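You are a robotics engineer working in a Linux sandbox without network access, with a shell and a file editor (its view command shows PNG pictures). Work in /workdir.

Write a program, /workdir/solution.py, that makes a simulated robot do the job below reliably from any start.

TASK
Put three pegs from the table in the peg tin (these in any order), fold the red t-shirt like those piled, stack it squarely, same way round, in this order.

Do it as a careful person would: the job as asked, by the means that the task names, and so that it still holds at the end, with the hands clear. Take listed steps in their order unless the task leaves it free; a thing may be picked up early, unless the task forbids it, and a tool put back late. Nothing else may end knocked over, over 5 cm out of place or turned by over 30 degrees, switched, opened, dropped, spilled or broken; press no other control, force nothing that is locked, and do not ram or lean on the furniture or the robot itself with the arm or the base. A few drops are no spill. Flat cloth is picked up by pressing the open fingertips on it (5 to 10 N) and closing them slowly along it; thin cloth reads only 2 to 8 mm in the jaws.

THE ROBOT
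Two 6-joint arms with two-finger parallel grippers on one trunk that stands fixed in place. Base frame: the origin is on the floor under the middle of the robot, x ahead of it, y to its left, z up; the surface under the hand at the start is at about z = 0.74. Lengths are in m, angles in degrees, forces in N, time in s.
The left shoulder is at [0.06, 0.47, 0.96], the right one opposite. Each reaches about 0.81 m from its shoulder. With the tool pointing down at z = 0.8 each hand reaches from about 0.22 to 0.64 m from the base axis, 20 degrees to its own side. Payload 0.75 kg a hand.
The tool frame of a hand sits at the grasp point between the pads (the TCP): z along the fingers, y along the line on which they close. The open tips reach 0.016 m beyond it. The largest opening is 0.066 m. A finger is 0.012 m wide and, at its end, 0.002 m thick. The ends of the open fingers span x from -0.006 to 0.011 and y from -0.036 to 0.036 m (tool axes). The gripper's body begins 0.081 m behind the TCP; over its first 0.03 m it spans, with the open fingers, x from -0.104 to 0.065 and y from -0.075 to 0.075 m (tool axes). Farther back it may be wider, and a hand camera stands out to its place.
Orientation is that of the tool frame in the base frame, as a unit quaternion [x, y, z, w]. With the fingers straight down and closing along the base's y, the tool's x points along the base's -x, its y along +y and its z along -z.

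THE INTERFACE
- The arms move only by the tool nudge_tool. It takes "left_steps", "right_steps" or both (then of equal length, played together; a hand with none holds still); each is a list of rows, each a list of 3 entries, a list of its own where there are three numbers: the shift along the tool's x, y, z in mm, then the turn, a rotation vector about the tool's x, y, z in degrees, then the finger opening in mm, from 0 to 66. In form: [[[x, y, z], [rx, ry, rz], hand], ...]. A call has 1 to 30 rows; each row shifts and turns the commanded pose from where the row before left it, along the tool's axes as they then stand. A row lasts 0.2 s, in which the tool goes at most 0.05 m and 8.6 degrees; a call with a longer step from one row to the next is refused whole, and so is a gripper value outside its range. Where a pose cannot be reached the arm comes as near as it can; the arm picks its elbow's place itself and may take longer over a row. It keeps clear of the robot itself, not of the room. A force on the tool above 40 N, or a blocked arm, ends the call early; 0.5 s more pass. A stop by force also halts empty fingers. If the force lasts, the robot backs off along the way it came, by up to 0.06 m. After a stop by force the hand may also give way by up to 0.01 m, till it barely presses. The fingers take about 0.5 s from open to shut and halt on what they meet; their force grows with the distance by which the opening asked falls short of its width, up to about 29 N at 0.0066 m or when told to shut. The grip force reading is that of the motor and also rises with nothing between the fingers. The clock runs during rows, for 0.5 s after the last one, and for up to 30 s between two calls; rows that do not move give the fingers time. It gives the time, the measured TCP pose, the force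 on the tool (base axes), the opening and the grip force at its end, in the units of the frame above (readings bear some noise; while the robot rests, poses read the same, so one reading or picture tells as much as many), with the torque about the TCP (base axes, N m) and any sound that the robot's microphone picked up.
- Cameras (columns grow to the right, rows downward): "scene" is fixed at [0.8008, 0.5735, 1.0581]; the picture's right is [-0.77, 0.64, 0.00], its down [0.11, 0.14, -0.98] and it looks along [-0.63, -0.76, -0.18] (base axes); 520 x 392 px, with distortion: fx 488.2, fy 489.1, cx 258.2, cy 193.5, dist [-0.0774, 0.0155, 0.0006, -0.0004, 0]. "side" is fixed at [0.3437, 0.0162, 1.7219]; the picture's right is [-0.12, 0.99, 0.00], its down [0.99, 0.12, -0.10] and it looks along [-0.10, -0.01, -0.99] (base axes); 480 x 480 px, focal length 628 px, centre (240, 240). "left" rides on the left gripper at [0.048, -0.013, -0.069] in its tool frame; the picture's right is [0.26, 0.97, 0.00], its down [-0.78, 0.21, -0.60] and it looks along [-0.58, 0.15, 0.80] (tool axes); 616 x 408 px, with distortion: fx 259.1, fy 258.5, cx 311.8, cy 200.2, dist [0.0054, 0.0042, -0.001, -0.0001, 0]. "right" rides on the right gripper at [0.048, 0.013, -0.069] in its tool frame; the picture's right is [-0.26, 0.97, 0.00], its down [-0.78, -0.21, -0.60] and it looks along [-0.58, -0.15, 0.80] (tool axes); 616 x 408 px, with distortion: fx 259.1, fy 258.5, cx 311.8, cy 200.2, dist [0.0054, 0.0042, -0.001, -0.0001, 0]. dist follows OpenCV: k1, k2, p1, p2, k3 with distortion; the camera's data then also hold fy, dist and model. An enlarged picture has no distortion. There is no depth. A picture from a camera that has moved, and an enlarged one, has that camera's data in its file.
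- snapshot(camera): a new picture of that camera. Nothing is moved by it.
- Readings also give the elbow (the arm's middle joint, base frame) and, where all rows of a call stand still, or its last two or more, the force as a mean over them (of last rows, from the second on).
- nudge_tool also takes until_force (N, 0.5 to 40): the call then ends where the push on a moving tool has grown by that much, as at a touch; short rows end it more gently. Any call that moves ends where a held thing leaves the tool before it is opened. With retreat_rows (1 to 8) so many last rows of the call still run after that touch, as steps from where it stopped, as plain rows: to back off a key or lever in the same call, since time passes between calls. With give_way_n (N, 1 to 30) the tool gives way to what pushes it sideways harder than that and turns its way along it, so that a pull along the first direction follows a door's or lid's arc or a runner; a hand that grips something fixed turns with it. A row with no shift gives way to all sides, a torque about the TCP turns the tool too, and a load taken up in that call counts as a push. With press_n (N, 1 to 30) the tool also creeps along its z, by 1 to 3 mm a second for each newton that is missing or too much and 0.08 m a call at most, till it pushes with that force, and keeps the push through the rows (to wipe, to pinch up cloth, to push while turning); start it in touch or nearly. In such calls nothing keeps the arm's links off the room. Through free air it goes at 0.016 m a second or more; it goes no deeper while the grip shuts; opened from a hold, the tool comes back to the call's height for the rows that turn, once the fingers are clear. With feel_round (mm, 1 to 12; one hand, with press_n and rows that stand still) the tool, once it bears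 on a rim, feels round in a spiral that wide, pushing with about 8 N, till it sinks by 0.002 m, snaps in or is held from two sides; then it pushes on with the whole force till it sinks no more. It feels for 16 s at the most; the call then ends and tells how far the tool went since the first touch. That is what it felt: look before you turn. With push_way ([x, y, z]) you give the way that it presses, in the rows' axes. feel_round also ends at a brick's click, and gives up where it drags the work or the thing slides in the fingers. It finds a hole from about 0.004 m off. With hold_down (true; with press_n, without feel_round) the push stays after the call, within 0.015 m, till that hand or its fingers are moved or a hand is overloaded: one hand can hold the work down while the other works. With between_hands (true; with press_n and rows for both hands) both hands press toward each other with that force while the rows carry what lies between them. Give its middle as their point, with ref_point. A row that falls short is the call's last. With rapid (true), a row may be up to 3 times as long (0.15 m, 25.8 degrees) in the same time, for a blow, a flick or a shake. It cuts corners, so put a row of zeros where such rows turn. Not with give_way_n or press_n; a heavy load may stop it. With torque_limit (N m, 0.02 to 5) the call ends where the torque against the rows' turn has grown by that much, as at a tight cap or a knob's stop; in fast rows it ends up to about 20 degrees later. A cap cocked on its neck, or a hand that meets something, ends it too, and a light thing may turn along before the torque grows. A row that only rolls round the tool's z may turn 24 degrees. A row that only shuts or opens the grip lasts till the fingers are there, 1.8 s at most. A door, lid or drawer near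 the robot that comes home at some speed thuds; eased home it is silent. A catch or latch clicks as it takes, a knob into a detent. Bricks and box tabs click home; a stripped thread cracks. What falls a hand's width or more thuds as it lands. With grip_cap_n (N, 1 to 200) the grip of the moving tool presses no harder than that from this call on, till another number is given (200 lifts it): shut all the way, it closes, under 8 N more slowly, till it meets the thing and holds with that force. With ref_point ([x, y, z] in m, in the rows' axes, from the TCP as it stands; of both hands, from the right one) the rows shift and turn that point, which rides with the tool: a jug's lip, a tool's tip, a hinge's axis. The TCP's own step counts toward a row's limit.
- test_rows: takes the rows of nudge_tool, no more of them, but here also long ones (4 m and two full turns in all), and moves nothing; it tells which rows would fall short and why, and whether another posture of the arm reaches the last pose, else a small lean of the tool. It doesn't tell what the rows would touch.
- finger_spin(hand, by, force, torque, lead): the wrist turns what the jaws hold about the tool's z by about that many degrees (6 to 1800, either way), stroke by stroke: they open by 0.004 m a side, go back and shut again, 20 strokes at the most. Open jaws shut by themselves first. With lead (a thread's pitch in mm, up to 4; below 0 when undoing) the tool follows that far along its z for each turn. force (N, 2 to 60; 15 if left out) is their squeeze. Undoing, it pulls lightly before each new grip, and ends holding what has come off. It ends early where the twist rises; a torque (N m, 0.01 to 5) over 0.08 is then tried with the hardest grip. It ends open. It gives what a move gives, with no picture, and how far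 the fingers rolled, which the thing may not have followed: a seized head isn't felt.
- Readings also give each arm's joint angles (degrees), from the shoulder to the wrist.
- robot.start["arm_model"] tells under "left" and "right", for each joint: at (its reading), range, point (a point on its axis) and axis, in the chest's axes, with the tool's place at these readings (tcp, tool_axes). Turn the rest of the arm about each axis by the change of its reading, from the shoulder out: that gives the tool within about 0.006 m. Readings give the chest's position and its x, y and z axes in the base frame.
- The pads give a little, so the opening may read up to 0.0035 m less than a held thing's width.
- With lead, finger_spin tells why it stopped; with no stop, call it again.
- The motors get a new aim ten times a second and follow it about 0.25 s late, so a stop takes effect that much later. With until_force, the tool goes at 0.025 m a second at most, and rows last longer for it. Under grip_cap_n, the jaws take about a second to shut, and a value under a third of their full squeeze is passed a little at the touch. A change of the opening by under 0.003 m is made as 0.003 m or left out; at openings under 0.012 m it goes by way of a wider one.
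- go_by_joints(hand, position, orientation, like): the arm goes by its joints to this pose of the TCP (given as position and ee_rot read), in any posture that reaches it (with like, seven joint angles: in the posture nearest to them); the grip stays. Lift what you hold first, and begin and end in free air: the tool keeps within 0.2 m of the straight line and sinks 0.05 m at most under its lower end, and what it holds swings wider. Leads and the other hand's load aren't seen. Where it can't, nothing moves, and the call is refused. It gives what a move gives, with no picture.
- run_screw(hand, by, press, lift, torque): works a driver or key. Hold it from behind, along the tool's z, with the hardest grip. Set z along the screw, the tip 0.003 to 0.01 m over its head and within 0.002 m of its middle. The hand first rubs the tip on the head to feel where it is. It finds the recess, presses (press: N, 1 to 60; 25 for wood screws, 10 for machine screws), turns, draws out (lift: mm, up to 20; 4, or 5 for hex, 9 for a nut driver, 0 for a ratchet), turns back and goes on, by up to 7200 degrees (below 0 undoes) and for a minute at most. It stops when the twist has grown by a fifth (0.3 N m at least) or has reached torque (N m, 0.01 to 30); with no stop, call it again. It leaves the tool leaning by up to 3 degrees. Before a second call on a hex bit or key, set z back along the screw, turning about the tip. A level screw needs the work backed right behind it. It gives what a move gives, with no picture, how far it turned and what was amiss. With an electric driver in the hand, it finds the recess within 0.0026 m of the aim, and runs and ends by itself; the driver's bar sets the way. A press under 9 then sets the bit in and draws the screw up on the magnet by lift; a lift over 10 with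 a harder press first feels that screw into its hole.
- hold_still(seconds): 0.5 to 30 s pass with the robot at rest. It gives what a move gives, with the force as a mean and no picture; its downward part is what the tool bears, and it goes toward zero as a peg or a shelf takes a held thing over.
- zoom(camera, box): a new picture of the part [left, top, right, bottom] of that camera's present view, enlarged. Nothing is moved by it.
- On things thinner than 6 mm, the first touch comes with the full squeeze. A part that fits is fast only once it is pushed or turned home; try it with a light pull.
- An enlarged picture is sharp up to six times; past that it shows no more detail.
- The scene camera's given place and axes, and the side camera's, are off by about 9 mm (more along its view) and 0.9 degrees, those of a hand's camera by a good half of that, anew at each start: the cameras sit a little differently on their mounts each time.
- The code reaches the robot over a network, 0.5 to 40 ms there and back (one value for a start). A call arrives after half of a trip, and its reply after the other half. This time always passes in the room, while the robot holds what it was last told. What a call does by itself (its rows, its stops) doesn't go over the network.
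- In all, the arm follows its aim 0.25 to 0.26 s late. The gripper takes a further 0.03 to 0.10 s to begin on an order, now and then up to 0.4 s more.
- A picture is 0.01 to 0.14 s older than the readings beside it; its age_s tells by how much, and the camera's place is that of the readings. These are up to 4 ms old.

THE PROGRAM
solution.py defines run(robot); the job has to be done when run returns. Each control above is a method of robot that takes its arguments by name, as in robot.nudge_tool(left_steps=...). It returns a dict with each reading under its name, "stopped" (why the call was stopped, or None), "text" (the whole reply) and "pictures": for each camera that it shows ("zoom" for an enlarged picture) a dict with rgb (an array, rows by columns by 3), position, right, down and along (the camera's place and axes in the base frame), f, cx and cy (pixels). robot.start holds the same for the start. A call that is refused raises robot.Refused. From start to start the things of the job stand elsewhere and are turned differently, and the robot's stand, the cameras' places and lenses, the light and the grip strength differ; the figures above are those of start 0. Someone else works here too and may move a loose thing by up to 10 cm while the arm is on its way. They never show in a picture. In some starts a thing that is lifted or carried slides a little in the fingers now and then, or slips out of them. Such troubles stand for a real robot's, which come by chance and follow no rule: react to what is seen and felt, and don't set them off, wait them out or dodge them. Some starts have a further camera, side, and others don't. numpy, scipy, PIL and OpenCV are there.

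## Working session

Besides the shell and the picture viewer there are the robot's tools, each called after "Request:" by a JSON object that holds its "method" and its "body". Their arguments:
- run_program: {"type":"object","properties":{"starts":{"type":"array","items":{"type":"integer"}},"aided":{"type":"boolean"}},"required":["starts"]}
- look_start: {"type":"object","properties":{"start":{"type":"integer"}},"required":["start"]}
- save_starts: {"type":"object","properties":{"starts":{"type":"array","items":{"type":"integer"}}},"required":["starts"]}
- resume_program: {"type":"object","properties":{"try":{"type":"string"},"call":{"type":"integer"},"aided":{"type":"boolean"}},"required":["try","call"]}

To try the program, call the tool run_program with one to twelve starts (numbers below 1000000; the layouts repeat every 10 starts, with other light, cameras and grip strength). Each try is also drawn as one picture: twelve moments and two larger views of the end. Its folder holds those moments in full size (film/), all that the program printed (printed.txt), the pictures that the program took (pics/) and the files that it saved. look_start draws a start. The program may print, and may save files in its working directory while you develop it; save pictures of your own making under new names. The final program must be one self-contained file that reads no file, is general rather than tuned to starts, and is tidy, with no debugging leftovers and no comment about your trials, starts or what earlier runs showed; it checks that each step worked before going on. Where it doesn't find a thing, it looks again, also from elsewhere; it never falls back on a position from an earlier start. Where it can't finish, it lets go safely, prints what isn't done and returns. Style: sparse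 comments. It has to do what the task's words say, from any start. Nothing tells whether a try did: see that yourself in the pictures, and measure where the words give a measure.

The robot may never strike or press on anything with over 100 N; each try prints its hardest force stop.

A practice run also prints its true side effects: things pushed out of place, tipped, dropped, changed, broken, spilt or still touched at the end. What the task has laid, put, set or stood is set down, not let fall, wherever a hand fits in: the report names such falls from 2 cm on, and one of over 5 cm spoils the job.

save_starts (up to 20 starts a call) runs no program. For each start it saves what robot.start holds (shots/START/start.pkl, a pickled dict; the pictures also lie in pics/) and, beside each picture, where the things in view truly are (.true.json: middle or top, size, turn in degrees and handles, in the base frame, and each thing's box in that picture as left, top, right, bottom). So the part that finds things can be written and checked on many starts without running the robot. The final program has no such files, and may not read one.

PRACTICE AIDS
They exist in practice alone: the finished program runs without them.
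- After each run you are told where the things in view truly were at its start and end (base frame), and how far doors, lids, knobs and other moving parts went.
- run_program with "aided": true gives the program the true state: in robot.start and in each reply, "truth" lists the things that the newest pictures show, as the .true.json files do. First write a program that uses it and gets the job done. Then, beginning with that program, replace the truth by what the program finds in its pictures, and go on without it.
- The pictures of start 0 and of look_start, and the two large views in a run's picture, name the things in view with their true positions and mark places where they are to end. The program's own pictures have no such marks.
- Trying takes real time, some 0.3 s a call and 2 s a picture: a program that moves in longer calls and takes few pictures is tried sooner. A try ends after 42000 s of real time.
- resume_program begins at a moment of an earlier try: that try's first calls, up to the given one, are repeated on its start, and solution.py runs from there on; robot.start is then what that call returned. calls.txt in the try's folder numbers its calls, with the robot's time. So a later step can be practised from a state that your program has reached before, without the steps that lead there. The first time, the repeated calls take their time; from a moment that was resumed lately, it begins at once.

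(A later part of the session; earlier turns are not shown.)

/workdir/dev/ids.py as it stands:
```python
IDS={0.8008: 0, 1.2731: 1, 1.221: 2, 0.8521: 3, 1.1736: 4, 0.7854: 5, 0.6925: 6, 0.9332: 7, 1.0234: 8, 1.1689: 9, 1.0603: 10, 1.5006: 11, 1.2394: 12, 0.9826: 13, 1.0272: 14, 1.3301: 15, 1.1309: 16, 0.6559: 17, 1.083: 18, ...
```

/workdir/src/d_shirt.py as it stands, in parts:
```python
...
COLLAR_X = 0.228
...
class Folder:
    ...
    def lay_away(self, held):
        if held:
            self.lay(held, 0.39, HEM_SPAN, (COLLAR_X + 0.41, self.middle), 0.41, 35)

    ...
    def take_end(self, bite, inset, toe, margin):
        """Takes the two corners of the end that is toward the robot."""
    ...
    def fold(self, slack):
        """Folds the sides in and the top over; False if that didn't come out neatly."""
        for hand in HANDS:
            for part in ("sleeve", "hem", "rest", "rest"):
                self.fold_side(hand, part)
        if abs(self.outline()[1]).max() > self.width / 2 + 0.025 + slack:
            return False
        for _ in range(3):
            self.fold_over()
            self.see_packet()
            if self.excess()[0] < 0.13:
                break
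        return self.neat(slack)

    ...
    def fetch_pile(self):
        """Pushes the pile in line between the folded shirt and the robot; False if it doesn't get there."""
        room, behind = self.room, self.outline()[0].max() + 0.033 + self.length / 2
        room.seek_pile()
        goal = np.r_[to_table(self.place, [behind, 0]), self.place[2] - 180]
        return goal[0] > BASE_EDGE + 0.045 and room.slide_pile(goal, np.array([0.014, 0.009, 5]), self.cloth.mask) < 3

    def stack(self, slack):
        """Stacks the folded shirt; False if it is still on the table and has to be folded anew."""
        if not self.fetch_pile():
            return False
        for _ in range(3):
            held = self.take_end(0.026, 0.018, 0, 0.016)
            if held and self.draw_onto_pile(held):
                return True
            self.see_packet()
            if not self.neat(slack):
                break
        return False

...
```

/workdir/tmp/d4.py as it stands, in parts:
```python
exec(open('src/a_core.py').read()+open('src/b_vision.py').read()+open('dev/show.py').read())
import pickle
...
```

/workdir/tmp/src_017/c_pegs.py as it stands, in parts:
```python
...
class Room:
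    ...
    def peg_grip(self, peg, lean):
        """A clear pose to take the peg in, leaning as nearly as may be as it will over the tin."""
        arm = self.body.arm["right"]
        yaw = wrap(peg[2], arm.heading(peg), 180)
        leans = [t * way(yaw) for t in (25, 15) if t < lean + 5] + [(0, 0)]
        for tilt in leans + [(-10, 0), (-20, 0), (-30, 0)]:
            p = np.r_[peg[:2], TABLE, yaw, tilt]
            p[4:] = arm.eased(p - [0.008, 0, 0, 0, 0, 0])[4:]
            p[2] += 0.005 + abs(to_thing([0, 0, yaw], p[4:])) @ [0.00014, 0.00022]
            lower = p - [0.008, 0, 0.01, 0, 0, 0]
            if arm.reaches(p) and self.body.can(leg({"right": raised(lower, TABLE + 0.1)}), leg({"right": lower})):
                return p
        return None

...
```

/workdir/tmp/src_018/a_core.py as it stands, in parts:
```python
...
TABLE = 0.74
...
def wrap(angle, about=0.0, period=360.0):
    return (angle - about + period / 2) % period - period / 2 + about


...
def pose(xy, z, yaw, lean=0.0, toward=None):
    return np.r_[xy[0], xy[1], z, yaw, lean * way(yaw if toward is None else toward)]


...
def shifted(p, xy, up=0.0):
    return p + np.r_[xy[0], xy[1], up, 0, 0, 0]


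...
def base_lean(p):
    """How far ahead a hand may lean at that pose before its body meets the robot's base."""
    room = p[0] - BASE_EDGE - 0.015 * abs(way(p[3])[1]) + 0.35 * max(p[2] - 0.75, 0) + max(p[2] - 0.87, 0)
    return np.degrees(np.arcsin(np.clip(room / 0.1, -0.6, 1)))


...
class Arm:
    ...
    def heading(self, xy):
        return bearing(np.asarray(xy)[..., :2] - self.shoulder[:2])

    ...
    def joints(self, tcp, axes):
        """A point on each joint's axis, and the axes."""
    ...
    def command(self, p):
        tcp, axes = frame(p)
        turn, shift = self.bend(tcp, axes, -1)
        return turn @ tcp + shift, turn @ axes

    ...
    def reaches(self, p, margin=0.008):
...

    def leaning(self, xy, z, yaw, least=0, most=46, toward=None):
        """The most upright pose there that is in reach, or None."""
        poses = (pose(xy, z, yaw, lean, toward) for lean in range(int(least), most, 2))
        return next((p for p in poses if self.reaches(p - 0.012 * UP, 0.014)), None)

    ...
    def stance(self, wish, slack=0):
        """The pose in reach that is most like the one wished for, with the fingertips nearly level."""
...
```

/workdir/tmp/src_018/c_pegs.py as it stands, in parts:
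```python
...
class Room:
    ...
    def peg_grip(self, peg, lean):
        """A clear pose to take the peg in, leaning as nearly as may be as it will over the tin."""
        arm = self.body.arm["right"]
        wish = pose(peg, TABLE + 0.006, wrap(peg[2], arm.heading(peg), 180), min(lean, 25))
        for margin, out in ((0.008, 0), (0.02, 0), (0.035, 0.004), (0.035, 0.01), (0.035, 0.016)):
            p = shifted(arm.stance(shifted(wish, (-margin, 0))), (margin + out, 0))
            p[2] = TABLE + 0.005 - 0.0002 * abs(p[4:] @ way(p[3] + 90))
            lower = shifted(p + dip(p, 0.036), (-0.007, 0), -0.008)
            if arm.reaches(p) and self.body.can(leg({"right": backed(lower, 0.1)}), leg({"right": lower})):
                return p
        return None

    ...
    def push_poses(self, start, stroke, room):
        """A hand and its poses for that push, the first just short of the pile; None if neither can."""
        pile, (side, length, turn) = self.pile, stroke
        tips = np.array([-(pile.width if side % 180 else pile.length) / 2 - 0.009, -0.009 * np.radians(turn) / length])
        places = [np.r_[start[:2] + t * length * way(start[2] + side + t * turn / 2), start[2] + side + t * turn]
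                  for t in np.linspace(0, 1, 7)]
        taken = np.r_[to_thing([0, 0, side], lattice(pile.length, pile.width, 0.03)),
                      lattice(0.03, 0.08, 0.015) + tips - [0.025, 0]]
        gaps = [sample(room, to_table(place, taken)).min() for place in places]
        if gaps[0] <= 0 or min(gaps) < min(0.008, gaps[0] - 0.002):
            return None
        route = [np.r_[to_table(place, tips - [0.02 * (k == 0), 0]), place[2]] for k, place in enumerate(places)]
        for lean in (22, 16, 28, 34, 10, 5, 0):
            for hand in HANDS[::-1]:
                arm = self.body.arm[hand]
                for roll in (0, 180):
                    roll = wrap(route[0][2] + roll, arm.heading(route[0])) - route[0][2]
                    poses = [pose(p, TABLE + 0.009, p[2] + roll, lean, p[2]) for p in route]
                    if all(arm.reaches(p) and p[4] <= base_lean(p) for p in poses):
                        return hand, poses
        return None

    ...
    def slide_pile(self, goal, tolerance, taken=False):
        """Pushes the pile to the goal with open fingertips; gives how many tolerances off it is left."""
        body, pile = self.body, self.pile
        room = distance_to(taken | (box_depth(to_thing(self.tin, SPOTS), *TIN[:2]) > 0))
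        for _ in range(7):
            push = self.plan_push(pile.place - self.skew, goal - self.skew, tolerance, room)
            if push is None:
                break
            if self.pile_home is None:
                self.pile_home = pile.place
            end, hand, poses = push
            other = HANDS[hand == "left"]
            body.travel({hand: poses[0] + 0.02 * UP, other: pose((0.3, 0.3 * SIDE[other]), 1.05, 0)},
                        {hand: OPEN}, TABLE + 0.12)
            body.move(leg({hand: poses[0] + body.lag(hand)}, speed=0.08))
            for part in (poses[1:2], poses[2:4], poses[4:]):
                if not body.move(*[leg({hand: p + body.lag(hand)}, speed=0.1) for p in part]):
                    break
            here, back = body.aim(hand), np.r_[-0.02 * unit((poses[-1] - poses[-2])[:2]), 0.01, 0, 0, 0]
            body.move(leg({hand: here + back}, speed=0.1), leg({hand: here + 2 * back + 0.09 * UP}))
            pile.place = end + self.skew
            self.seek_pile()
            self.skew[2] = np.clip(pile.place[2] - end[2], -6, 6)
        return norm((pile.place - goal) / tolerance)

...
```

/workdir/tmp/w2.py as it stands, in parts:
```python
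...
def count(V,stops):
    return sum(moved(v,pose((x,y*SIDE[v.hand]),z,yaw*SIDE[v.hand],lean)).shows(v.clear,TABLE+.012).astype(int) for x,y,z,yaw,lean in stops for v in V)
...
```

```bash
cd /workdir; cat src/b_vision.py
```

```text
# ---------------------------------------------------------------- pictures

CELL = 0.002
CORNER = np.array([0.92, 0.5])
ROWS, COLUMNS = 390, 650


def spot(cells):
    return CORNER - CELL * np.asarray(cells, float)


def cell(xy):
    return (CORNER - np.asarray(xy, float)) / CELL


SPOTS = spot(np.moveaxis(np.mgrid[:ROWS, :COLUMNS], 0, -1))


def cheapest(cost):
    return spot(np.unravel_index(cost.argmin(), cost.shape))


def disc(radius):
    return cv2.getStructuringElement(cv2.MORPH_ELLIPSE, (2 * radius + 1,) * 2)


def grow(mask, radius):
    step = cv2.dilate if radius > 0 else cv2.erode
    return step(mask.astype(np.uint8), disc(abs(radius))) > 0


def blur(image, sigma):
    return cv2.GaussianBlur(image.astype(np.float32), (0, 0), sigma)


def sample(image, xy):
    return ndimage.map_coordinates(image, np.moveaxis(cell(xy), -1, 0), order=1, mode="nearest")


def largest(mask):
    labels, count = ndimage.label(mask)
    return labels == 1 + np.bincount(labels[mask], minlength=count + 2)[1:].argmax()


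class View:
    """A hand camera's picture, sorted into colours as they stand against the table's."""

    def __init__(self, picture, arm, reading):
        self.arm, self.reading = arm, reading
        self.lens = np.array([[picture["f"], 0, picture["cx"]],
                              [0, picture.get("fy", picture["f"]), picture["cy"]], [0, 0, 1]])
        self.given = (np.array(picture["position"]), Rotation.from_matrix(
            np.array([picture["right"], picture["down"], picture["along"]]).T).as_matrix())
        self.offsets = np.zeros(6)
        self.settle()
        rgb = cv2.undistort(picture["rgb"], self.lens, np.array(picture.get("dist", [0.0] * 5)))
        self.grey = np.log(rgb.mean(2) + 6).astype(np.float32)
        red, green, blue = np.moveaxis(np.log(blur(rgb, 0.9) + 6), 2, 0)
        colour = np.dstack([red - green, green - blue, (red + green + blue) / 3])
        seen = self.flat(colour)[cell([0.8, 0])[0].astype(int):cell([0.22, 0])[0].astype(int)]
        seen = seen[::3, ::3].reshape(-1, 3)
        seen = seen[(seen[:, 2] > 4) & (seen[:, 2] < 5.45) & (norm(seen[:, :2] - [0.07, 0.14]) < 0.15)]
        wood = np.median(seen, 0) if len(seen) > 50 else np.array([0.07, 0.14, 5.0])
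        warm, yellow, light = np.moveaxis(colour - wood, 2, 0)
        dull = (abs(warm) < 0.25) & (abs(yellow + 0.08) < 0.25)
        self.clear = ~grow(grow((light < -2) | dull & (light < -0.85), -3), 7)
        self.red = (warm - yellow > 0.3) & (yellow < 0.12)
        self.blue = (warm + yellow < -0.5) & (warm < -0.12)
        self.yellow = (yellow - warm > 0.19) & (yellow > 0.15)
        self.stacked = self.red | self.yellow
        self.tin = dull & (warm + yellow < -0.085) & (warm < -0.02)
        self.wood = (abs(warm) < 0.07) & (abs(yellow) < 0.11) & (abs(light) < 0.7) & ~self.tin

    def settle(self):
        """Puts the camera where the offsets say it is."""
        turn, shift = self.arm.bend(*self.reading)
        tool, mount = turn @ self.reading[1], self.arm.offsets[6:]
        self.place = turn @ self.given[0] + shift + tool @ mount[3:] + self.offsets[3:]
        self.axes = spin(self.offsets[:3] + tool @ mount[:3]) @ turn @ self.given[1]

    def flat(self, image, z=TABLE):
        """The image as it falls on the level plane at that height."""
        plane = np.array([[0, -CELL, CORNER[0]], [-CELL, 0, CORNER[1]], [0, 0, z]])
        plane[:, 2] -= self.place
        out = cv2.warpPerspective(image.astype(np.float32), self.lens @ self.axes.T @ plane,
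                                  (COLUMNS, ROWS), flags=cv2.INTER_LINEAR | cv2.WARP_INVERSE_MAP)
        out[SPOTS @ self.axes[:2, 2] < self.place @ self.axes[:, 2] - z * self.axes[2, 2] + 0.01] = 0
        return out

    def shows(self, mask, z=TABLE):
        steep = norm(SPOTS - self.place[:2]) < 2.2 * (self.place[2] - z)
        return (self.flat(mask, z) > 0.98) & steep

    def rays(self, xy):
        return (np.c_[xy, np.full(len(xy), TABLE)] - self.place) @ self.axes

    def hits(self, rays):
        """Where the rays meet the table, and how that moves with the arm's and the view's offsets."""
        rays = rays @ self.axes.T
        rays *= (TABLE - self.place[2]) / rays[:, 2:]
        slide = np.eye(3)[:2] - rays[:, :2, None] / rays[:, 2, None, None] * [0, 0, 1]
        change = np.concatenate([np.cross(rays[:, None], slide), slide], 2)
        points, axes = self.arm.joints(*self.reading)
        joints = np.c_[axes, np.cross(axes, self.place - points)].T
        return (self.place + rays)[:, :2], change @ np.c_[joints, np.kron(np.eye(2), self.reading[1]), np.eye(6)]

    def grain(self, sigma):
        mask = self.shows(grow(grow(self.wood, 1), -4) & self.clear).astype(np.float32)
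        grey = self.flat(self.grey) * mask
        fine, coarse = (blur(grey, s) / (blur(mask, s) + 1e-4) for s in (sigma, 4 * sigma))
        return (fine - coarse) * mask, mask


def match_grain(first, second, search, size=64):
    """Patches of the table in two views: their spots in each, and how sharply they agree."""
    def product(image, patch):
        return cv2.matchTemplate(image, patch, cv2.TM_CCORR)

    shared = cv2.blur(first[1] * second[1], (size, size))
    second = [np.pad(image, search) for image in second]
    shifts = np.moveaxis(np.mgrid[-search:search + 1, -search:search + 1], 0, -1).reshape(-1, 2)
    found = []
    for row in range(0, ROWS - size, size * 2 // 3):
        for col in range(0, COLUMNS - size, size * 2 // 3):
            if shared[row + size // 2, col + size // 2] < 0.4:
                continue
            a, a_mask = (image[row:row + size, col:col + size] for image in first)
            b, b_mask = (image[row:row + size + 2 * search, col:col + size + 2 * search] for image in second)
            score = product(b, a) / np.sqrt(np.maximum(product(b * b, a_mask) * product(b_mask, a * a), 1e-9))
            score = np.where(product(b_mask, a_mask) > 0.3 * size * size, score, 0).ravel()
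            best, peak = shifts[score.argmax()], min(score.max(), 1)
            if peak < 0.55 or abs(best[0]) == search:
                continue
            weight = np.exp((score - score.max()) / (0.05 * (1.05 - peak)))
            weight /= weight.sum()
            mean = weight @ shifts
            spread = (shifts - mean).T * weight @ (shifts - mean) + 0.15 * np.eye(2)
            spread[1, 1] += 4 * search ** 2 * (abs(best[1]) == search)
            y, x = best + search
            middle = np.argwhere(a_mask * b_mask[y:y + size, x:x + size]).mean(0) + [row, col]
            found.append((spot(middle), spot(middle + mean), np.linalg.cholesky(np.linalg.inv(spread)).T / CELL))
    return [np.array(column) for column in zip(*found)]


def calibrate(arms, views):
    """Finds the arms' offsets under which the table looks alike in all views; True if it does."""
    spread = np.r_[np.tile(np.r_[np.radians([0.7, 0.4, 0.4, 2, 2, 2.5, 0.4, 0.4, 0.4]), [0.0035] * 3], 2),
                   np.tile(np.r_[np.radians([0.12] * 3), [0.0006] * 3], len(views))]
    index = [np.r_[12 * arms.index(v.arm) + np.arange(12), 24 + 6 * k + np.arange(6)] for k, v in enumerate(views)]
    offsets = np.concatenate([thing.offsets for thing in arms + views])
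    for sigma, search in ((2.2, 26), (1.6, 16), (1.1, 9), (0.8, 5)):
        grains = [view.grain(sigma) for view in views]
        pairs = [(i, j, match_grain(grains[i], grains[j], search)) for i in range(len(views)) for j in range(i)]
        pairs = [(i, j, views[i].rays(m[0]), views[j].rays(m[1]), m[2]) for i, j, m in pairs if m]
        for tolerance in (12, 8, 6, 4, 3, 2, 2, 2):
            normal, slope, misses = np.diag(spread ** -2), offsets / spread ** 2, []
            for i, j, rays_i, rays_j, sharpness in pairs:
                (a, by_a), (b, by_b) = views[i].hits(rays_i), views[j].hits(rays_j)
                miss = np.einsum("nab,nb->na", sharpness, a - b)
                change = np.zeros((len(miss), 2, len(offsets)))
                change[..., index[i]] += sharpness @ by_a
                change[..., index[j]] -= sharpness @ by_b
                change = change.reshape(-1, len(offsets))
                weighted = change.T * np.repeat(0.25 / (1 + (norm(miss) / tolerance) ** 2), 2)
                normal += weighted @ change
                slope += weighted @ miss.ravel()
                misses.extend(norm(miss))
            offsets = offsets - np.linalg.solve(normal, slope)
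            parts = np.split(offsets, np.r_[12, 24 + 6 * np.arange(len(views))])
            for thing, part in zip(arms + views, parts):
                thing.offsets = part
            for view in views:
                view.settle()
    return len(misses) > 60 and np.percentile(misses, 75) < 1.0


def share(views, colour, z):
    """For each cell at that height: which share of the views that see it show the colour; and how many do."""
    seen = [view.shows(view.clear, z) for view in views]
    count = np.sum(seen, 0)
    shown = np.sum([view.flat(getattr(view, colour), z) * s for view, s in zip(views, seen)], 0)
    return (shown / np.maximum(count, 1)).astype(np.float32), count


def lattice(length, width, step):
    u, v = (np.linspace(-side / 2, side / 2, int(round(side / step)) + 1) for side in (length, width))
    return np.stack(np.meshgrid(u, v), -1).reshape(-1, 2)


def box_depth(points, length, width, rounding=0.0):
    """How far inside a box with round corners the points lie; below 0 outside."""
    over = abs(points) - [length / 2 - rounding, width / 2 - rounding]
    return rounding - norm(np.maximum(over, 0)) - np.minimum(over.max(-1), 0)


def refine(evidence, points, weights, place, reach=0.006):
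    """The place near this one where the weighted points gather most evidence, and how much."""
    scale = np.array([reach, reach, np.degrees(reach / norm(points).max())])
    best = minimize(lambda d: -weights @ sample(evidence, to_table(place + d * scale, points)), np.zeros(3),
                    method="Nelder-Mead",
                    options={"initial_simplex": np.r_[np.zeros((1, 3)), np.eye(3)], "xatol": 0.05, "fatol": 1})
    return place + best.x * scale, -best.fun


def search(evidence, points, weights, angles, allowed, shrink=2):
    """The same, among all the allowed cells and the angles."""
    small = blur(evidence, shrink / 2)[::shrink, ::shrink]
    half = int(norm(points).max() / CELL / shrink) + 2
    best = -np.inf, None
    for angle in angles:
        kernel = np.zeros((2 * half + 1,) * 2, np.float32)
        at = np.rint(half - to_table([0, 0, angle], points) / CELL / shrink).astype(int)
        np.add.at(kernel, tuple(at.T), weights)
        score = cv2.filter2D(small, -1, kernel, borderType=cv2.BORDER_CONSTANT)
        score[~allowed[::shrink, ::shrink]] = -1e9
        if score.max() > best[0]:
            best = score.max(), np.r_[spot(shrink * np.array(np.unravel_index(score.argmax(), score.shape))), angle]
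    return refine(blur(evidence, 0.8), points, weights, best[1], CELL * shrink)


def contrast(inside, outside):
    return inside / inside.sum() - outside / outside.sum()


# ---------------------------------------------------------------- things

PEG = np.array([0.08, 0.018, 0.016])
TIN = np.array([0.138, 0.108, 0.04])
TIN_FLOOR = TABLE + 0.004


def filled(xy):
    return cv2.fillPoly(np.zeros((ROWS, COLUMNS), np.uint8), [np.int32(np.rint(cell(xy)[:, ::-1]))], 1) > 0


def distance_to(mask):
    return cv2.distanceTransform(np.uint8(~mask), cv2.DIST_L2, 5) * CELL


def find_table(views):
    wood = largest(grow(share(views, "wood", TABLE)[0] > 0.55, -5))
    table = np.ones_like(wood)
    for axis in (0, 1):
        lines = np.ma.array(SPOTS[..., axis], mask=~wood)
        low, high = np.ma.median(lines.min(axis)), np.ma.median(lines.max(axis))
        table &= (SPOTS[..., axis] > low - 0.014) & (SPOTS[..., axis] < high + 0.014)
    return table


def find_pegs(views, tin, area, near=None):
    """The places of the pegs that lie in the area, outside the tin."""
    blue, _ = share(views, "blue", TABLE + 0.7 * PEG[2])
    evidence = np.maximum(2 * blue - 1, 0) * area * (box_depth(to_thing(tin, SPOTS), *TIN[:2]) < 0)
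    wood = np.maximum(share(views, "wood", TABLE)[0], blue)
    allowed = area if near is None else area & (norm(SPOTS - near[:2]) < 0.025)
    points = lattice(0.11, 0.046, 0.002)
    depth = box_depth(points, *PEG[:2])
    weights = contrast(depth > 0, depth < -0.003)
    pegs = []
    while allowed.any() and len(pegs) < (6 if near is None else 1):
        place, score = search(evidence, points, weights, range(0, 180, 12), allowed)
        if score < 0.42:
            break
        if near is not None or sample(wood, to_table(place, points[depth < -0.008])).mean() > 0.55:
            pegs.append(place)
        evidence[box_depth(to_thing(place, SPOTS), *PEG[:2]) > -0.004] = 0
    return pegs


def find_tin(views, area):
    """The tin's place by its colour, then by the bright line of its rim; None if it isn't seen."""
    z = TABLE + TIN[2]
    tin, count = share(views, "tin", z)
    wood, _ = share(views, "wood", z)
    points = lattice(0.19, 0.16, 0.004)
    depth = box_depth(points, *TIN[:2], 0.012)
    place, score = search(tin - wood, points, contrast(depth > 0, depth < 0), range(0, 180, 10), area, 3)
    if score < 0.6:
        return None
    seen = [view.shows(view.clear, z) for view in views]
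    greys = [view.flat(view.grey, z) for view in views]
    ridge = sum(np.clip(blur(g, 0.7) - blur(g, 2.5), -0.12, 0.12) * grow(s, -3) for g, s in zip(greys, seen))
    points = lattice(0.15, 0.12, 0.001)
    points = points[abs(box_depth(points, *TIN[:2], 0.012) - 0.001) < 0.0006]
    place, _ = search(ridge / np.maximum(count, 1), points, np.ones(len(points)) / len(points),
                      place[2] + np.arange(-12, 13, 2), norm(SPOTS - place[:2]) < 0.025, 1)
    return place


def tin_stays(before, now, tin):
    """Compares two views from one place: False if bare table shows where the tin was."""
    z = TABLE + TIN[2]
    was = grow(before.shows(before.tin & before.clear, z), -2) & (box_depth(to_thing(tin, SPOTS), *TIN[:2]) > -0.04)
    return (was & now.shows(now.wood & now.clear, z)).sum() < 0.06 * was.sum()


def bounds(mask):
    """The place (with the angle along its length), length and width of the least box round the mask."""
    middle, size, angle = cv2.minAreaRect(np.float32(SPOTS[mask]))
    return np.r_[middle, angle + 90 * (size[1] > size[0])], max(size) + CELL, min(size) + CELL


class Pile:
    """The pile of folded shirts: its place, its size, the height of its top and the colour of that."""

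    def __init__(self, mask, z):
        self.place, self.length, self.width = bounds(mask)
        self.z, self.colour = z, "yellow"

    @property
    def mask(self):
        return box_depth(to_thing(self.place, SPOTS), self.length, self.width) > 0

    def follow(self, views):
        """Finds the pile again near its last place; False if it isn't seen there."""
        part, _ = share(views, self.colour, self.z - 0.008 * (self.colour == "yellow"))
        points = lattice(self.length + 0.04, self.width + 0.04, 0.004)
        depth = box_depth(points, self.length, self.width)
        place, score = search(blur(part > 0.7, 1.5), points, contrast((depth > 0) & (depth < 0.02), depth < 0),
                              self.place[2] + np.arange(-32, 33, 4), norm(SPOTS - self.place[:2]) < 0.18)
        if score > 0.4:
            self.place = place
        return score > 0.4


def outline(views, colour, area, z, level=0.7):
    return largest(grow(grow((share(views, colour, z)[0] > level) & area, -2), 2))


def agreed_height(views, colour, area, heights):
    """The height at which the views agree best on the outline of the coloured thing."""
    def doubt(z):
        part, _ = share(views, colour, z)
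        return (part * (1 - part))[area].sum()
    return min(heights, key=doubt)


def find_pile(views, area):
    """The top shirt of the pile, with the angle toward its collar; None if it isn't seen."""
    rough = outline(views, "yellow", area, TABLE + 0.03)
    if rough.sum() * CELL ** 2 < 0.025:
        return None
    around = grow(rough, 20)
    z = agreed_height(views, "yellow", around, TABLE + np.arange(0.01, 0.08, 0.004))
    top = outline(views, "yellow", around, z)
    pile = Pile(top, z + 0.008)
    if top.sum() * CELL ** 2 < 0.85 * pile.length * pile.width or not pile.follow(views):
        return None
    along, across = np.moveaxis(to_thing(pile.place, SPOTS), -1, 0)
    seams = []
    for view in views:
        grey = view.flat(view.grey, pile.z)
        seen = grow(view.shows(view.clear & view.yellow, pile.z), -4) & (abs(across) < 0.3 * pile.width)
        lines = (blur(grey, 0.7) - blur(grey, 2)) ** 2
        ends = [lines[seen & (end * along > 0.25 * pile.length)] for end in (1, -1)]
        if min(map(len, ends)) > 300:
            seams.append(np.log(ends[0].mean() / ends[1].mean()))
    if not seams:
        return None
    pile.place[2] = wrap(pile.place[2] + 180 * (np.mean(seams) < 0))
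    return pile
```

```bash
cd /workdir; for s in 40 41 45 47 48 50; do echo == $s; grep "^NEAT\|^FAULT\|^LOCATE" runs/019_start$s/log.txt | cut -c1-150; done;  for s in 42 43 44 49 51; do echo == $s; grep "^NEAT\|^FAULT\|^LOCATE" runs/019_start$s/log.txt | cut -c1-150; done; cat dev/stages.py; cat dev/exp18.py
```

```text
== 40
LOCATE [0.178, -0.184, -118.041] misfit 0.878 sleeves -0.156 up False
LOCATE [0.296, 0.042, 178.426] misfit 0.188 sleeves 0.039 up False
LOCATE [0.236, -0.003, -177.763] misfit 0.006 sleeves 0.036 up False
NEAT True [-0.001, -0.003] fill 0.896 True
== 41
LOCATE [0.045, 0.259, 150.828] misfit 0.775 sleeves -0.156 up False
LOCATE [0.289, 0.024, -178.778] misfit 0.122 sleeves 0.032 up False
LOCATE [0.231, 0.003, -178.077] misfit 0.005 sleeves 0.047 up False
NEAT True [0.007, -0.011] fill 0.861 True
== 45
LOCATE [-0.04, 0.11, -158.715] misfit 0.928 sleeves -0.156 up False
LOCATE [0.297, 0.026, 175.947] misfit 0.139 sleeves 0.034 up False
LOCATE [0.231, 0.003, -177.734] misfit 0.006 sleeves 0.05 up False
FAULT (lay_over<fold_side 0 0.5 (left)) 7
FAULT (lay_over<fold_over 0 0.35 (right)) 7
NEAT True [-0.006, 0.018] fill 0.85 True
== 47
LOCATE [0.006, -0.078, -128.244] misfit 0.77 sleeves -0.156 up False
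LOCATE [0.263, -0.007, -177.031] misfit 0.056 sleeves 0.034 up False
LOCATE [0.229, 0.003, -178.261] misfit 0.012 sleeves 0.052 up False
NEAT True [-0.007, -0.014] fill 0.889 True
== 48
LOCATE [0.439, 0.347, 52.074] misfit 0.802 sleeves -0.153 up False
LOCATE [0.283, 0.01, 179.833] misfit 0.128 sleeves 0.034 up False
LOCATE [0.231, -0.0, -177.096] misfit 0.006 sleeves 0.058 up False
NEAT True [0.001, -0.003] fill 0.894 True
FAULT (draw_onto_pile 0 0.55 (left)) 5
NEAT True [-0.015, 0.002] fill 0.902 True
== 50
LOCATE [0.173, -0.059, -126.502] misfit 0.746 sleeves -0.156 up False
LOCATE [0.266, 0.082, 170.376] misfit 0.032 sleeves 0.037 up False
LOCATE [0.233, -0.002, -178.715] misfit 0.009 sleeves 0.045 up False
FAULT (lay_over<fold_over 0 0.62 (left)) 13
NEAT False [0.161, -0.008] fill 0.77 False
LOCATE [0.486, 0.089, 96.769] misfit 0.597 sleeves 0.019 up False
LOCATE [0.518, -0.103, -106.198] misfit 0.527 sleeves 0.033 up True
LOCATE [0.325, -0.077, -172.545] misfit 0.391 sleeves -0.086 up False
LOCATE [0.335, 0.071, 168.616] misfit 0.35 sleeves -0.054 up False
LOCATE [0.321, -0.1, -159.593] misfit 0.221 sleeves -0.036 up False
LOCATE [0.245, 0.062, 161.135] misfit 0.115 sleeves 0.027 up False
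LOCATE [0.246, 0.04, 175.536] misfit 0.058 sleeves 0.058 up False
LOCATE [0.209, -0.028, -175.949] misfit 0.025 sleeves 0.049 up False
LOCATE [0.241, 0.034, 175.653] misfit 0.015 sleeves 0.053 up False
== 42
LOCATE [0.056, 0.073, -156.097] misfit 0.766 sleeves -0.156 up False
LOCATE [0.293, 0.046, 174.877] misfit 0.145 sleeves 0.044 up False
FAULT (hang<lay<spread_by_shoulders 0 0.85 (right)) 18
LOCATE [0.236, 0.115, 164.881] misfit 0.548 sleeves -0.097 up False
LOCATE [0.492, 0.128, 90.495] misfit 0.444 sleeves 0.052 up False
LOCATE [0.333, -0.031, -171.859] misfit 0.247 sleeves -0.022 up True
LOCATE [0.67, -0.055, -14.584] misfit 0.139 sleeves 0.04 up False
LOCATE [0.253, 0.024, 176.589] misfit 0.044 sleeves 0.028 up False
LOCATE [0.298, 0.209, 150.711] misfit 0.424 sleeves -0.087 up False
LOCATE [0.215, -0.008, -178.701] misfit 0.01 sleeves 0.047 up False
== 43
LOCATE [0.495, 0.253, 42.854] misfit 0.77 sleeves -0.048 up False
FAULT (hang<lay<lay_away 0 0.7 (left)) 15
LOCATE [0.285, -0.188, -149.921] misfit 0.497 sleeves -0.045 up False
LOCATE [0.292, -0.041, 175.492] misfit 0.401 sleeves -0.078 up False
LOCATE [0.3, -0.018, 179.283] misfit 0.074 sleeves 0.033 up False
LOCATE [0.244, 0.01, 179.12] misfit 0.037 sleeves 0.028 up False
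LOCATE [0.213, 0.007, -179.893] misfit 0.014 sleeves 0.043 up False
== 44
LOCATE [0.506, 0.418, 56.379] misfit 0.768 sleeves -0.156 up False
LOCATE [0.29, 0.065, 171.322] misfit 0.195 sleeves 0.014 up True
LOCATE [0.269, 0.123, 169.252] misfit 0.233 sleeves -0.04 up False
LOCATE [0.229, 0.04, 177.187] misfit 0.112 sleeves -0.015 up False
LOCATE [0.259, 0.088, 168.984] misfit 0.085 sleeves 0.024 up False
LOCATE [0.235, -0.002, -176.976] misfit 0.046 sleeves 0.041 up False
LOCATE [0.221, 0.038, 176.787] misfit 0.01 sleeves 0.051 up False
LOCATE [0.23, 0.006, -177.658] misfit 0.01 sleeves 0.058 up False
== 49
LOCATE [0.157, 0.484, 112.256] misfit 0.786 sleeves -0.156 up False
FAULT (hang<lay<lay_away 0 0.8 (left right)) 16
LOCATE [0.194, -0.163, -78.765] misfit 0.681 sleeves -0.144 up False
LOCATE [0.576, 0.153, 103.087] misfit 0.686 sleeves -0.04 up False
LOCATE [0.65, 0.179, 84.808] misfit 0.659 sleeves -0.105 up False
LOCATE [0.65, 0.182, 81.504] misfit 0.64 sleeves -0.104 up False
LOCATE [0.405, -0.214, -147.997] misfit 0.729 sleeves -0.051 up False
LOCATE [0.637, -0.138, -74.201] misfit 0.418 sleeves -0.003 up False
LOCATE [0.496, -0.189, -101.661] misfit 0.178 sleeves 0.056 up False
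LOCATE [0.234, 0.004, -179.114] misfit 0.022 sleeves -0.003 up False
LOCATE [0.242, -0.013, -174.612] misfit 0.014 sleeves 0.052 up False
== 51
FAULT (place_peg 0 0.5 (right)) 4
LOCATE [0.471, 0.15, 35.959] misfit 0.763 sleeves -0.099 up False
FAULT (lower<lay<lay_away 0 0.45 (right)) 6
LOCATE [0.25, 0.074, 169.441] misfit 0.429 sleeves 0.02 up False
LOCATE [0.501, -0.138, -102.064] misfit 0.317 sleeves 0.035 up True
LOCATE [0.302, 0.031, 170.752] misfit 0.189 sleeves -0.001 up False
LOCATE [0.272, -0.011, -178.316] misfit 0.16 sleeves 0.022 up False
LOCATE [0.224, 0.008, 179.748] misfit 0.013 sleeves 0.022 up False
exec(open('/workdir/dev/load.py').read())
# usage: RUN starts pattern cols [size]   (pattern = regex on view tags)
import re
run,starts,pat,cols=sys.argv[1],sys.argv[2].split(','),sys.argv[3],int(sys.argv[4]); size=int(sys.argv[5]) if len(sys.argv)>5 else 250; ims=[]
for s in starts:
    L=load(f'{run}_start{s}')
    tags=[t for t in dict.fromkeys(e['tag'] for e in L if e.get('tag') and 'right' in e['pictures']) if re.search(pat,t)]
    for tag in tags:
        V=tagged(L,tag)
        if V[0].e['who'].startswith('stacked_sq'):
            t=[t for e in L if e['n']<=V[-1].e['n'] for t in e.get('truth') or [] if 'yellow' in t['name']][-1]; c=t['centre']
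            o=np.uint8(plan_rgb(V,.795)); drawbox(o,np.r_[c[:2],t['yaw']+90],(.229,.189)); o=cut(o,c[0]+.18,c[0]-.18,c[1]+.18,c[1]-.18)
        else: o=cut(plan_rgb(V,.746),y0=.29,y1=-.25)
        ims.append(label(cv2.resize(o,(size,size),interpolation=cv2.INTER_CUBIC),f'{s} {tag}'))
    if len(sys.argv)<7: ims+=[np.zeros((size,size,3),np.uint8)]*(-len(ims)%cols)
save('a.png',grid(ims,cols))
def variant(S):
    L,R=('left',),('right',)
    V={42:[['hang<lay<spread_by_shoulders',1,.85,R]],
       43:[['hang<lay<lay_away',1,.7,L]],
       45:[['lay_over<fold_side',1,.5,L],['lay_over<fold_over',1,.35,R]],
       48:[['draw_onto_pile',1,.55,L]],
       49:[['hang<lay<lay_away',1,.8,L+R]],
       50:[['lay_over<fold_over',1,.62,L]],
       51:[['place_peg',1,.5,R],['lower<lay<lay_away',1,.45,R]]}.get(S,[])
    FAULTS.extend(V); say('VARIANT',S,V)
    if S==44:
        swap=Folder.swap_hands
        def once(self,held,yaw):
            Folder.swap_hands=swap
            return held
        Folder.swap_hands=once
    stop={42:1,43:1,44:1,49:1,51:1,48:2,50:2}.get(S)
    if stop:
        fold=Folder.fold; count=[0]
        def fold2(self,slack):
            count[0]+=1
            if count[0]>=stop: say('SPREAD OK'); print('spread ok; stopped there'); raise _Late()
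            return fold(self,slack)
        Folder.fold=fold2
```

```bash
cd /workdir; python dev/stages.py 019 42,43,44,49,51 'spread|swap|shake' 10 185 x
```

```text
(no output)
```

View /workdir/tmp/a.png

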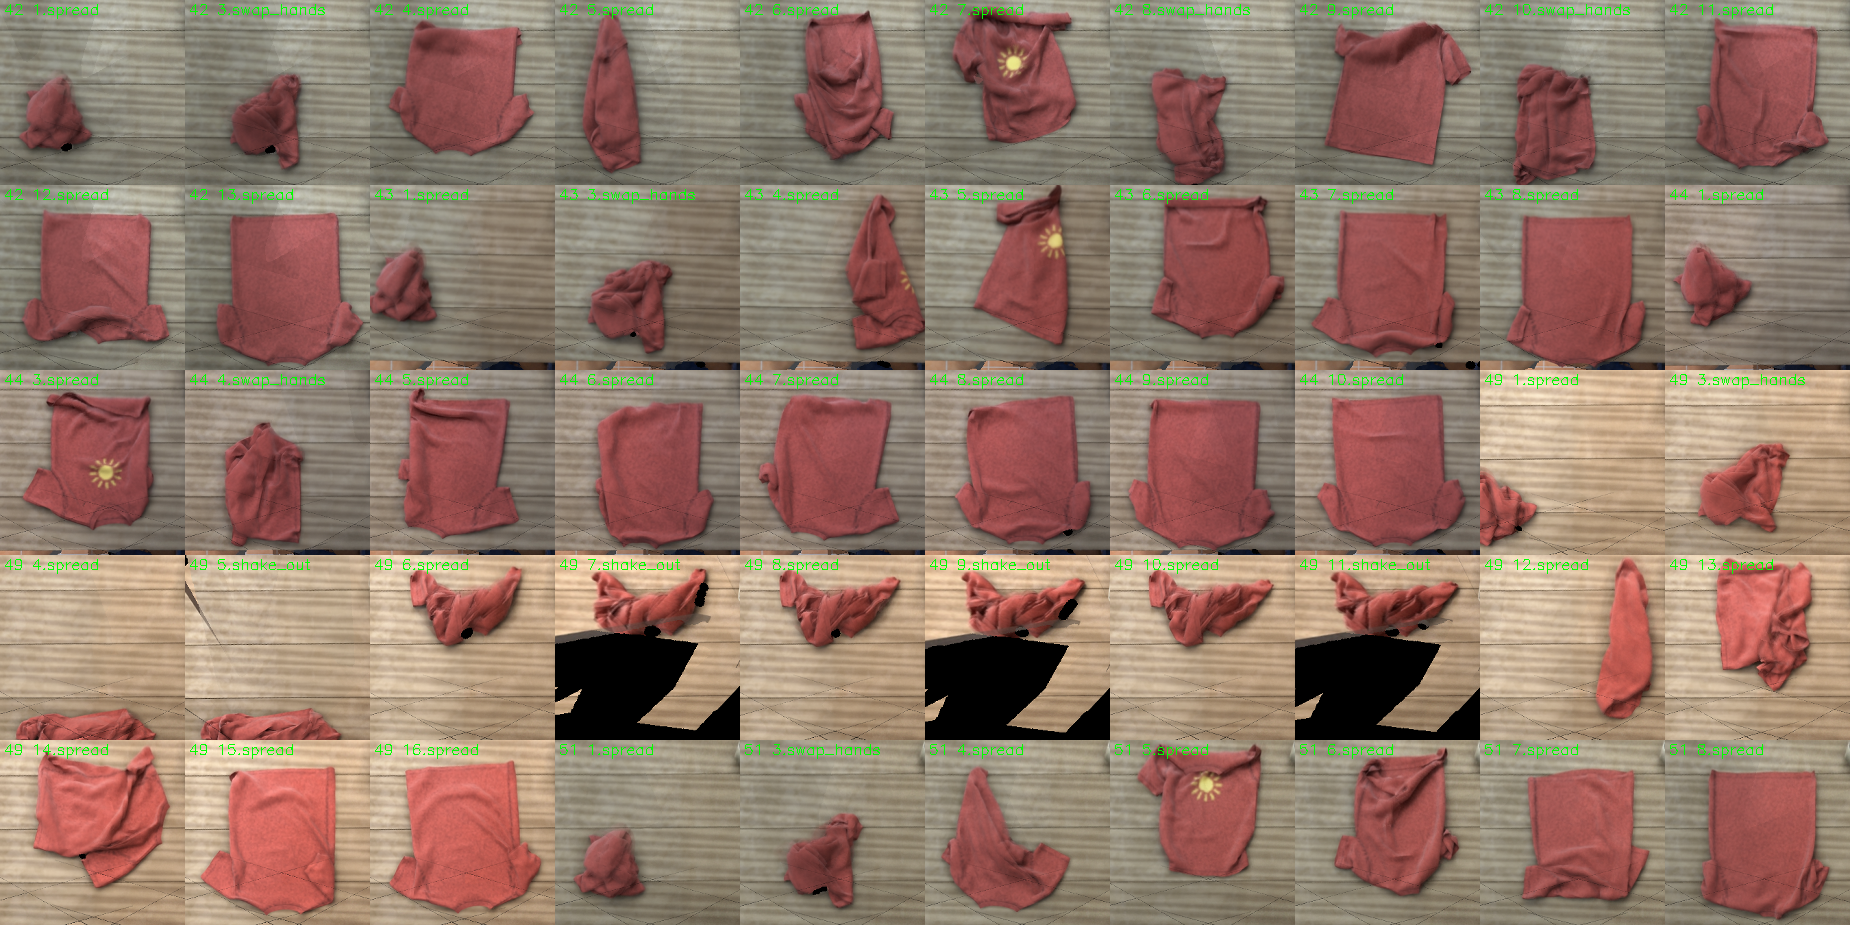

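```bash
cd /workdir
ls runs/019_start40 runs/019_start40/film; ls runs/019_start40/pics | head -12; ls runs/019_start40/pics | wc -l; head -c 1500 runs/019_start40/calls.txt; cat dev/build.sh; df -h /workdir | tail -1; du -sh runs
```

```text
runs/019_start40:
calls.txt
film
film.png
log.pkl
log.txt
pics
printed.txt
solution.py

runs/019_start40/film:
00_0s.png
01_48s.png
02_71s.png
03_105s.png
04_139s.png
05_160s.png
06_193s.png
07_227s.png
08_291s.png
09_330s.png
10_362s.png
11_394s.png
000_left.json
000_left.png
000_right.json
000_right.png
000_scene.json
000_scene.png
000_side.json
000_side.png
002_left.json
002_left.png
003_right.json
003_right.png
340
1 0.9 s nudge_tool
2 1.0 s snapshot
3 1.0 s snapshot
4 2.4 s nudge_tool
5 2.4 s snapshot
6 2.4 s snapshot
7 4.8 s nudge_tool
8 4.8 s snapshot
9 4.9 s snapshot
10 7.1 s nudge_tool
11 7.1 s snapshot
12 7.2 s snapshot
13 10.6 s nudge_tool
14 10.6 s snapshot
15 10.6 s snapshot
16 13.0 s nudge_tool
17 13.0 s snapshot
18 13.1 s snapshot
19 29.1 s nudge_tool
20 29.1 s snapshot
21 29.1 s snapshot
22 29.4 s test_rows
23 31.6 s nudge_tool
24 31.6 s snapshot
25 32.7 s nudge_tool
26 32.7 s snapshot
27 34.3 s nudge_tool
28 36.9 s nudge_tool
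29 38.1 s nudge_tool
30 38.1 s snapshot
31 42.5 s nudge_tool
32 44.0 s nudge_tool
33 46.2 s nudge_tool
34 46.3 s test_rows
35 48.0 s nudge_tool
36 48.1 s snapshot
37 49.1 s nudge_tool
38 49.1 s snapshot
39 50.8 s nudge_tool
40 53.5 s nudge_tool
41 54.9 s nudge_tool
42 55.0 s snapshot
43 56.5 s nudge_tool
44 58.1 s nudge_tool
45 60.2 s nudge_tool
46 60.3 s test_rows
47 64.2 s nudge_tool
48 64.2 s snapshot
49 65.3 s nudge_tool
50 65.3 s snapshot
51 67.0 s nudge_tool
52 69.5 s nudge_tool
53 71.1 s nudge_tool
54 71.1 s snapshot
55 74.7 s nudge_tool
56 76.2 s nudge_tool
57 79.6 s nudge_tool
58 82.5 s nudge_tool
59 82.5 s snapshot
60 82.6 s snapshot
61 85.1 s nudge_tool
62 85.2 s snapshot
63 85.2 s snapshot
64 87.8 s nudge_tool
65 87.8 s snapshot
66 87.8 s snapshot
67 89.9 s nudge_tool
68 89.9 s snapshot
69 91.5 s nudge_tool
70 93.2 s nudge_tool
71 96.4 s nudge_tool
72 98.5 s nudge_tool
73 100.6 s nudge_tool
74 100.6 s snapshot
75 100.6 s snapshot
76 103.2 s#!/bin/sh
# usage: dev/build.sh dev/expN.py
cd /workdir; cat src/[a-y]_*.py dev/ids.py dev/spy.py $1 > solution.py; python -m pyflakes solution.py 2>/dev/null; python -c "import ast;ast.parse(open('solution.py').read())"
/dev/vda        252G  8.8G   73G  11% /
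6.8G	runs
```

```bash
cd /workdir; python - <<'E'
import re
def sub(f,a,b):
    s=open(f).read(); assert s.count(a)==1,(f,a,s.count(a)); open(f,'w').write(s.replace(a,b))
sub('src/a_core.py','''    def leaning(self, xy''','''    def wrist_bend(self, p):
        """How far the hand is bent down from the forearm; near 0 the wrist would have to flip over."""
        _, (_, across, _, fore, _, along) = self.joints(*self.command(p))
        return np.degrees(np.arctan2(np.cross(fore, along) @ across, fore @ along))

    def leaning(self, xy''')
sub('src/c_pegs.py','''        wish = pose(peg, TABLE + 0.006, wrap(peg[2], arm.heading(peg), 180), min(lean, 25))
        for margin, out in ((0.008, 0), (0.02, 0), (0.035, 0.004), (0.035, 0.01), (0.035, 0.016)):
            p = shifted(arm.stance(shifted(wish, (-margin, 0))), (margin + out, 0))
''','''        yaw = wrap(peg[2], arm.heading(peg), 180)
        for margin, out, most in ((0.008, 0, 25), (0.02, 0, 15), (0.035, 0.004, 5), (0.035, 0.01, 0), (0.035, 0.016, 0)):
            wishes = [pose(peg[:2] - [margin, 0], TABLE + 0.006, yaw, a) for a in np.linspace(min(lean, most), 0, 8)]
            wish = next((p for p in wishes if arm.wrist_bend(p) > 12), wishes[-1])
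            p = shifted(arm.stance(wish), (margin + out, 0))
''')
sub('src/c_pegs.py','''TABLE + 0.009, p[2] + roll, lean, p[2]) for p in route]
                    if all(arm.reaches(p) and p[4] <= base_lean(p) for p in poses):''','''TABLE + 0.0055, p[2] + roll, lean, p[2]) for p in route]
                    if all(arm.reaches(p) and arm.wrist_bend(p) > 8 and p[4] <= base_lean(p) for p in poses):''')
sub('src/c_pegs.py','(poses[1:2], poses[2:4], poses[4:])','(poses[1:2], poses[2:4], poses[4:6], poses[6:])')
sub('src/d_shirt.py','.max() + 0.033 + self.length / 2','.max() + 0.046 + self.length / 2')
sub('src/d_shirt.py','''        if not self.fetch_pile():
            return False
        for _ in range(3):
            held = self.take_end(0.026''','''        for _ in range(3):
            if not self.fetch_pile():
                break
            held = self.take_end(0.026''')
sub('src/d_shirt.py','(COLLAR_X + 0.41, self.middle), 0.41, 35)','(COLLAR_X + 0.418, self.middle), 0.418, 35)')
E
grep -n "0.35, self.middle" src/d_shirt.py; awk 'length>118{print FILENAME":"FNR": "length}' src/*.py; python -m pyflakes --version
```

```text
115:                      | room.pile_lane(np.array([0.35, self.middle, 0])))
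src/c_pegs.py:151: 121
src/c_pegs.py:197: 120
src/c_pegs.py:309: 121
src/c_pegs.py:321: 122
src/c_pegs.py:341: 128
src/c_pegs.py:345: 125
src/c_pegs.py:350: 119
src/d_shirt.py:119: 121
src/d_shirt.py:157: 121
src/d_shirt.py:160: 120
src/d_shirt.py:253: 120
src/d_shirt.py:385: 119
src/d_shirt.py:416: 121
src/d_shirt.py:442: 124
src/d_shirt.py:465: 119
python3.13: No module named pyflakes
```

```bash
cd /workdir; awk 'length>116{print FILENAME":"FNR": "$0}' src/*.py; cat src/[a-y]_*.py > tmp/clean.py; python - <<'E'
import ast,collections,re
src=open('/workdir/tmp/clean.py').read(); T=ast.parse(src)
words=collections.Counter(re.findall(r'[A-Za-z_]\w*',src))
for n in ast.walk(T):
    if isinstance(n,(ast.FunctionDef,ast.ClassDef)) and words[n.name]<2: print('unused def',n.name)
    if isinstance(n,ast.Attribute) and isinstance(n.ctx,ast.Store) and not any(isinstance(m,ast.Attribute) and m.attr==n.attr and isinstance(m.ctx,ast.Load) for m in ast.walk(T)): print('attr never read',n.attr)
for n in T.body:
    if isinstance(n,ast.Assign):
        for t in ast.walk(n.targets[0]):
            if isinstance(t,ast.Name) and words[t.id]<2: print('unused const',t.id)
for f in ast.walk(T):
    if isinstance(f,ast.FunctionDef):
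        st={n.id for n in ast.walk(f) if isinstance(n,ast.Name) and isinstance(n.ctx,ast.Store)}|{a.arg for a in f.args.args}
        ld={n.id for n in ast.walk(f) if isinstance(n,ast.Name) and isinstance(n.ctx,ast.Load)}
        u=st-ld-{'_','self'}
        if u: print(f.name,u)
E
```

```text
src/c_pegs.py:73:             views += self.look_from({"right": self.lookout("right", self.tin, turn), "left": self.stand_by(self.tin)})
src/c_pegs.py:151:         for margin, out, most in ((0.008, 0, 25), (0.02, 0, 15), (0.035, 0.004, 5), (0.035, 0.01, 0), (0.035, 0.016, 0)):
src/c_pegs.py:152:             wishes = [pose(peg[:2] - [margin, 0], TABLE + 0.006, yaw, a) for a in np.linspace(min(lean, most), 0, 8)]
src/c_pegs.py:197:                 body.move(leg({"right": clear + 0.03 * UP}, speed=0.12), leg({"right": clear + 0.002 * UP}, speed=0.08))
src/c_pegs.py:309:                 if body.move(leg({"right": via + 0.003 * UP}, speed=0.12), leg({"right": last + 0.003 * UP}, speed=0.12),
src/c_pegs.py:321:             views += self.look_from({"right": self.lookout("right", pile.place, turn), "left": self.stand_by(pile.place)})
src/c_pegs.py:341:         stretch = np.min([np.maximum(arm.radius(xy - (depth + back) * first), arm.radius(ends[..., :2] - (depth + back) * last))
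src/c_pegs.py:345:         return np.c_[side, length, turn], ends, 0.2 + length + 1.2 * length ** 2 + 0.0003 * abs(turn) / length + 10 * awkward
src/c_pegs.py:350:         tips = np.array([-(pile.width if side % 180 else pile.length) / 2 - 0.009, -0.009 * np.radians(turn) / length])
src/d_shirt.py:119:             room.slide_pile(room.pile.place + np.r_[(over + 0.035) * way(room.pile.place[2] - 90), 0], (0.03, 0.008, 10))
src/d_shirt.py:154:                     for turn in range(-slack, slack + 1, 10) for apart in (0, 9, 18, 30)] for h, p in wishes.items()]
src/d_shirt.py:157:         for _, *poses in sorted(((a + b, p, q) for a, p in choices[0] for b, q in choices[1]), key=lambda pair: pair[0]):
src/d_shirt.py:160:         return self.pair({h: p[:2] for h, p in wishes.items()}, wishes["left"][2], {h: p[3] for h, p in wishes.items()})
src/d_shirt.py:252:             elif (body_flat and ahead < -0.98 and not cloth.face_up and cloth.sleeves(place) > 0.027 - 0.003 * passes
src/d_shirt.py:253:                   and abs(place[0] - COLLAR_X - 0.002) < 0.015 + 0.001 * passes and abs(place[1] - self.middle) < 0.03):
src/d_shirt.py:385:         self.body.move(leg({h: p + 0.03 * UP for h, p in held.items()}, speed=0.15), *map(on_the_way, (0, 0.33, 0.67)),
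src/d_shirt.py:416:             return leg(self.line(place, span, TABLE + 0.26 - 0.12 * part, {h: part * held[h][3] for h in HANDS}), rows=2)
src/d_shirt.py:442:         arrived = self.body.move(at(0.02, 0.016), at(0.2, 0.016), at(0.42, 0.016), at(0.6, 0.008), at(0.8, 0), at(1, 0.008))
src/d_shirt.py:465:             self.lay_over(held, {hand: grip - 2 * max((grip - self.place[:2]) @ out - half, 0.008) * out}, 0.016, 0.03)
src/d_shirt.py:487:             aside = np.diff([np.percentile(v[abs(u - at) < 0.03], [2, 98]).mean() for at in (top - 0.07, hem + 0.06)])
src/d_shirt.py:528:         return goal[0] > BASE_EDGE + 0.045 and room.slide_pile(goal, np.array([0.014, 0.009, 5]), self.cloth.mask) < 3
src/e_run.py:36:     for name, put_back in (("pile back in its place", room.return_pile), ("tin back in its place", room.return_tin)):
unused def run
attr never read blue
attr never read stacked
```

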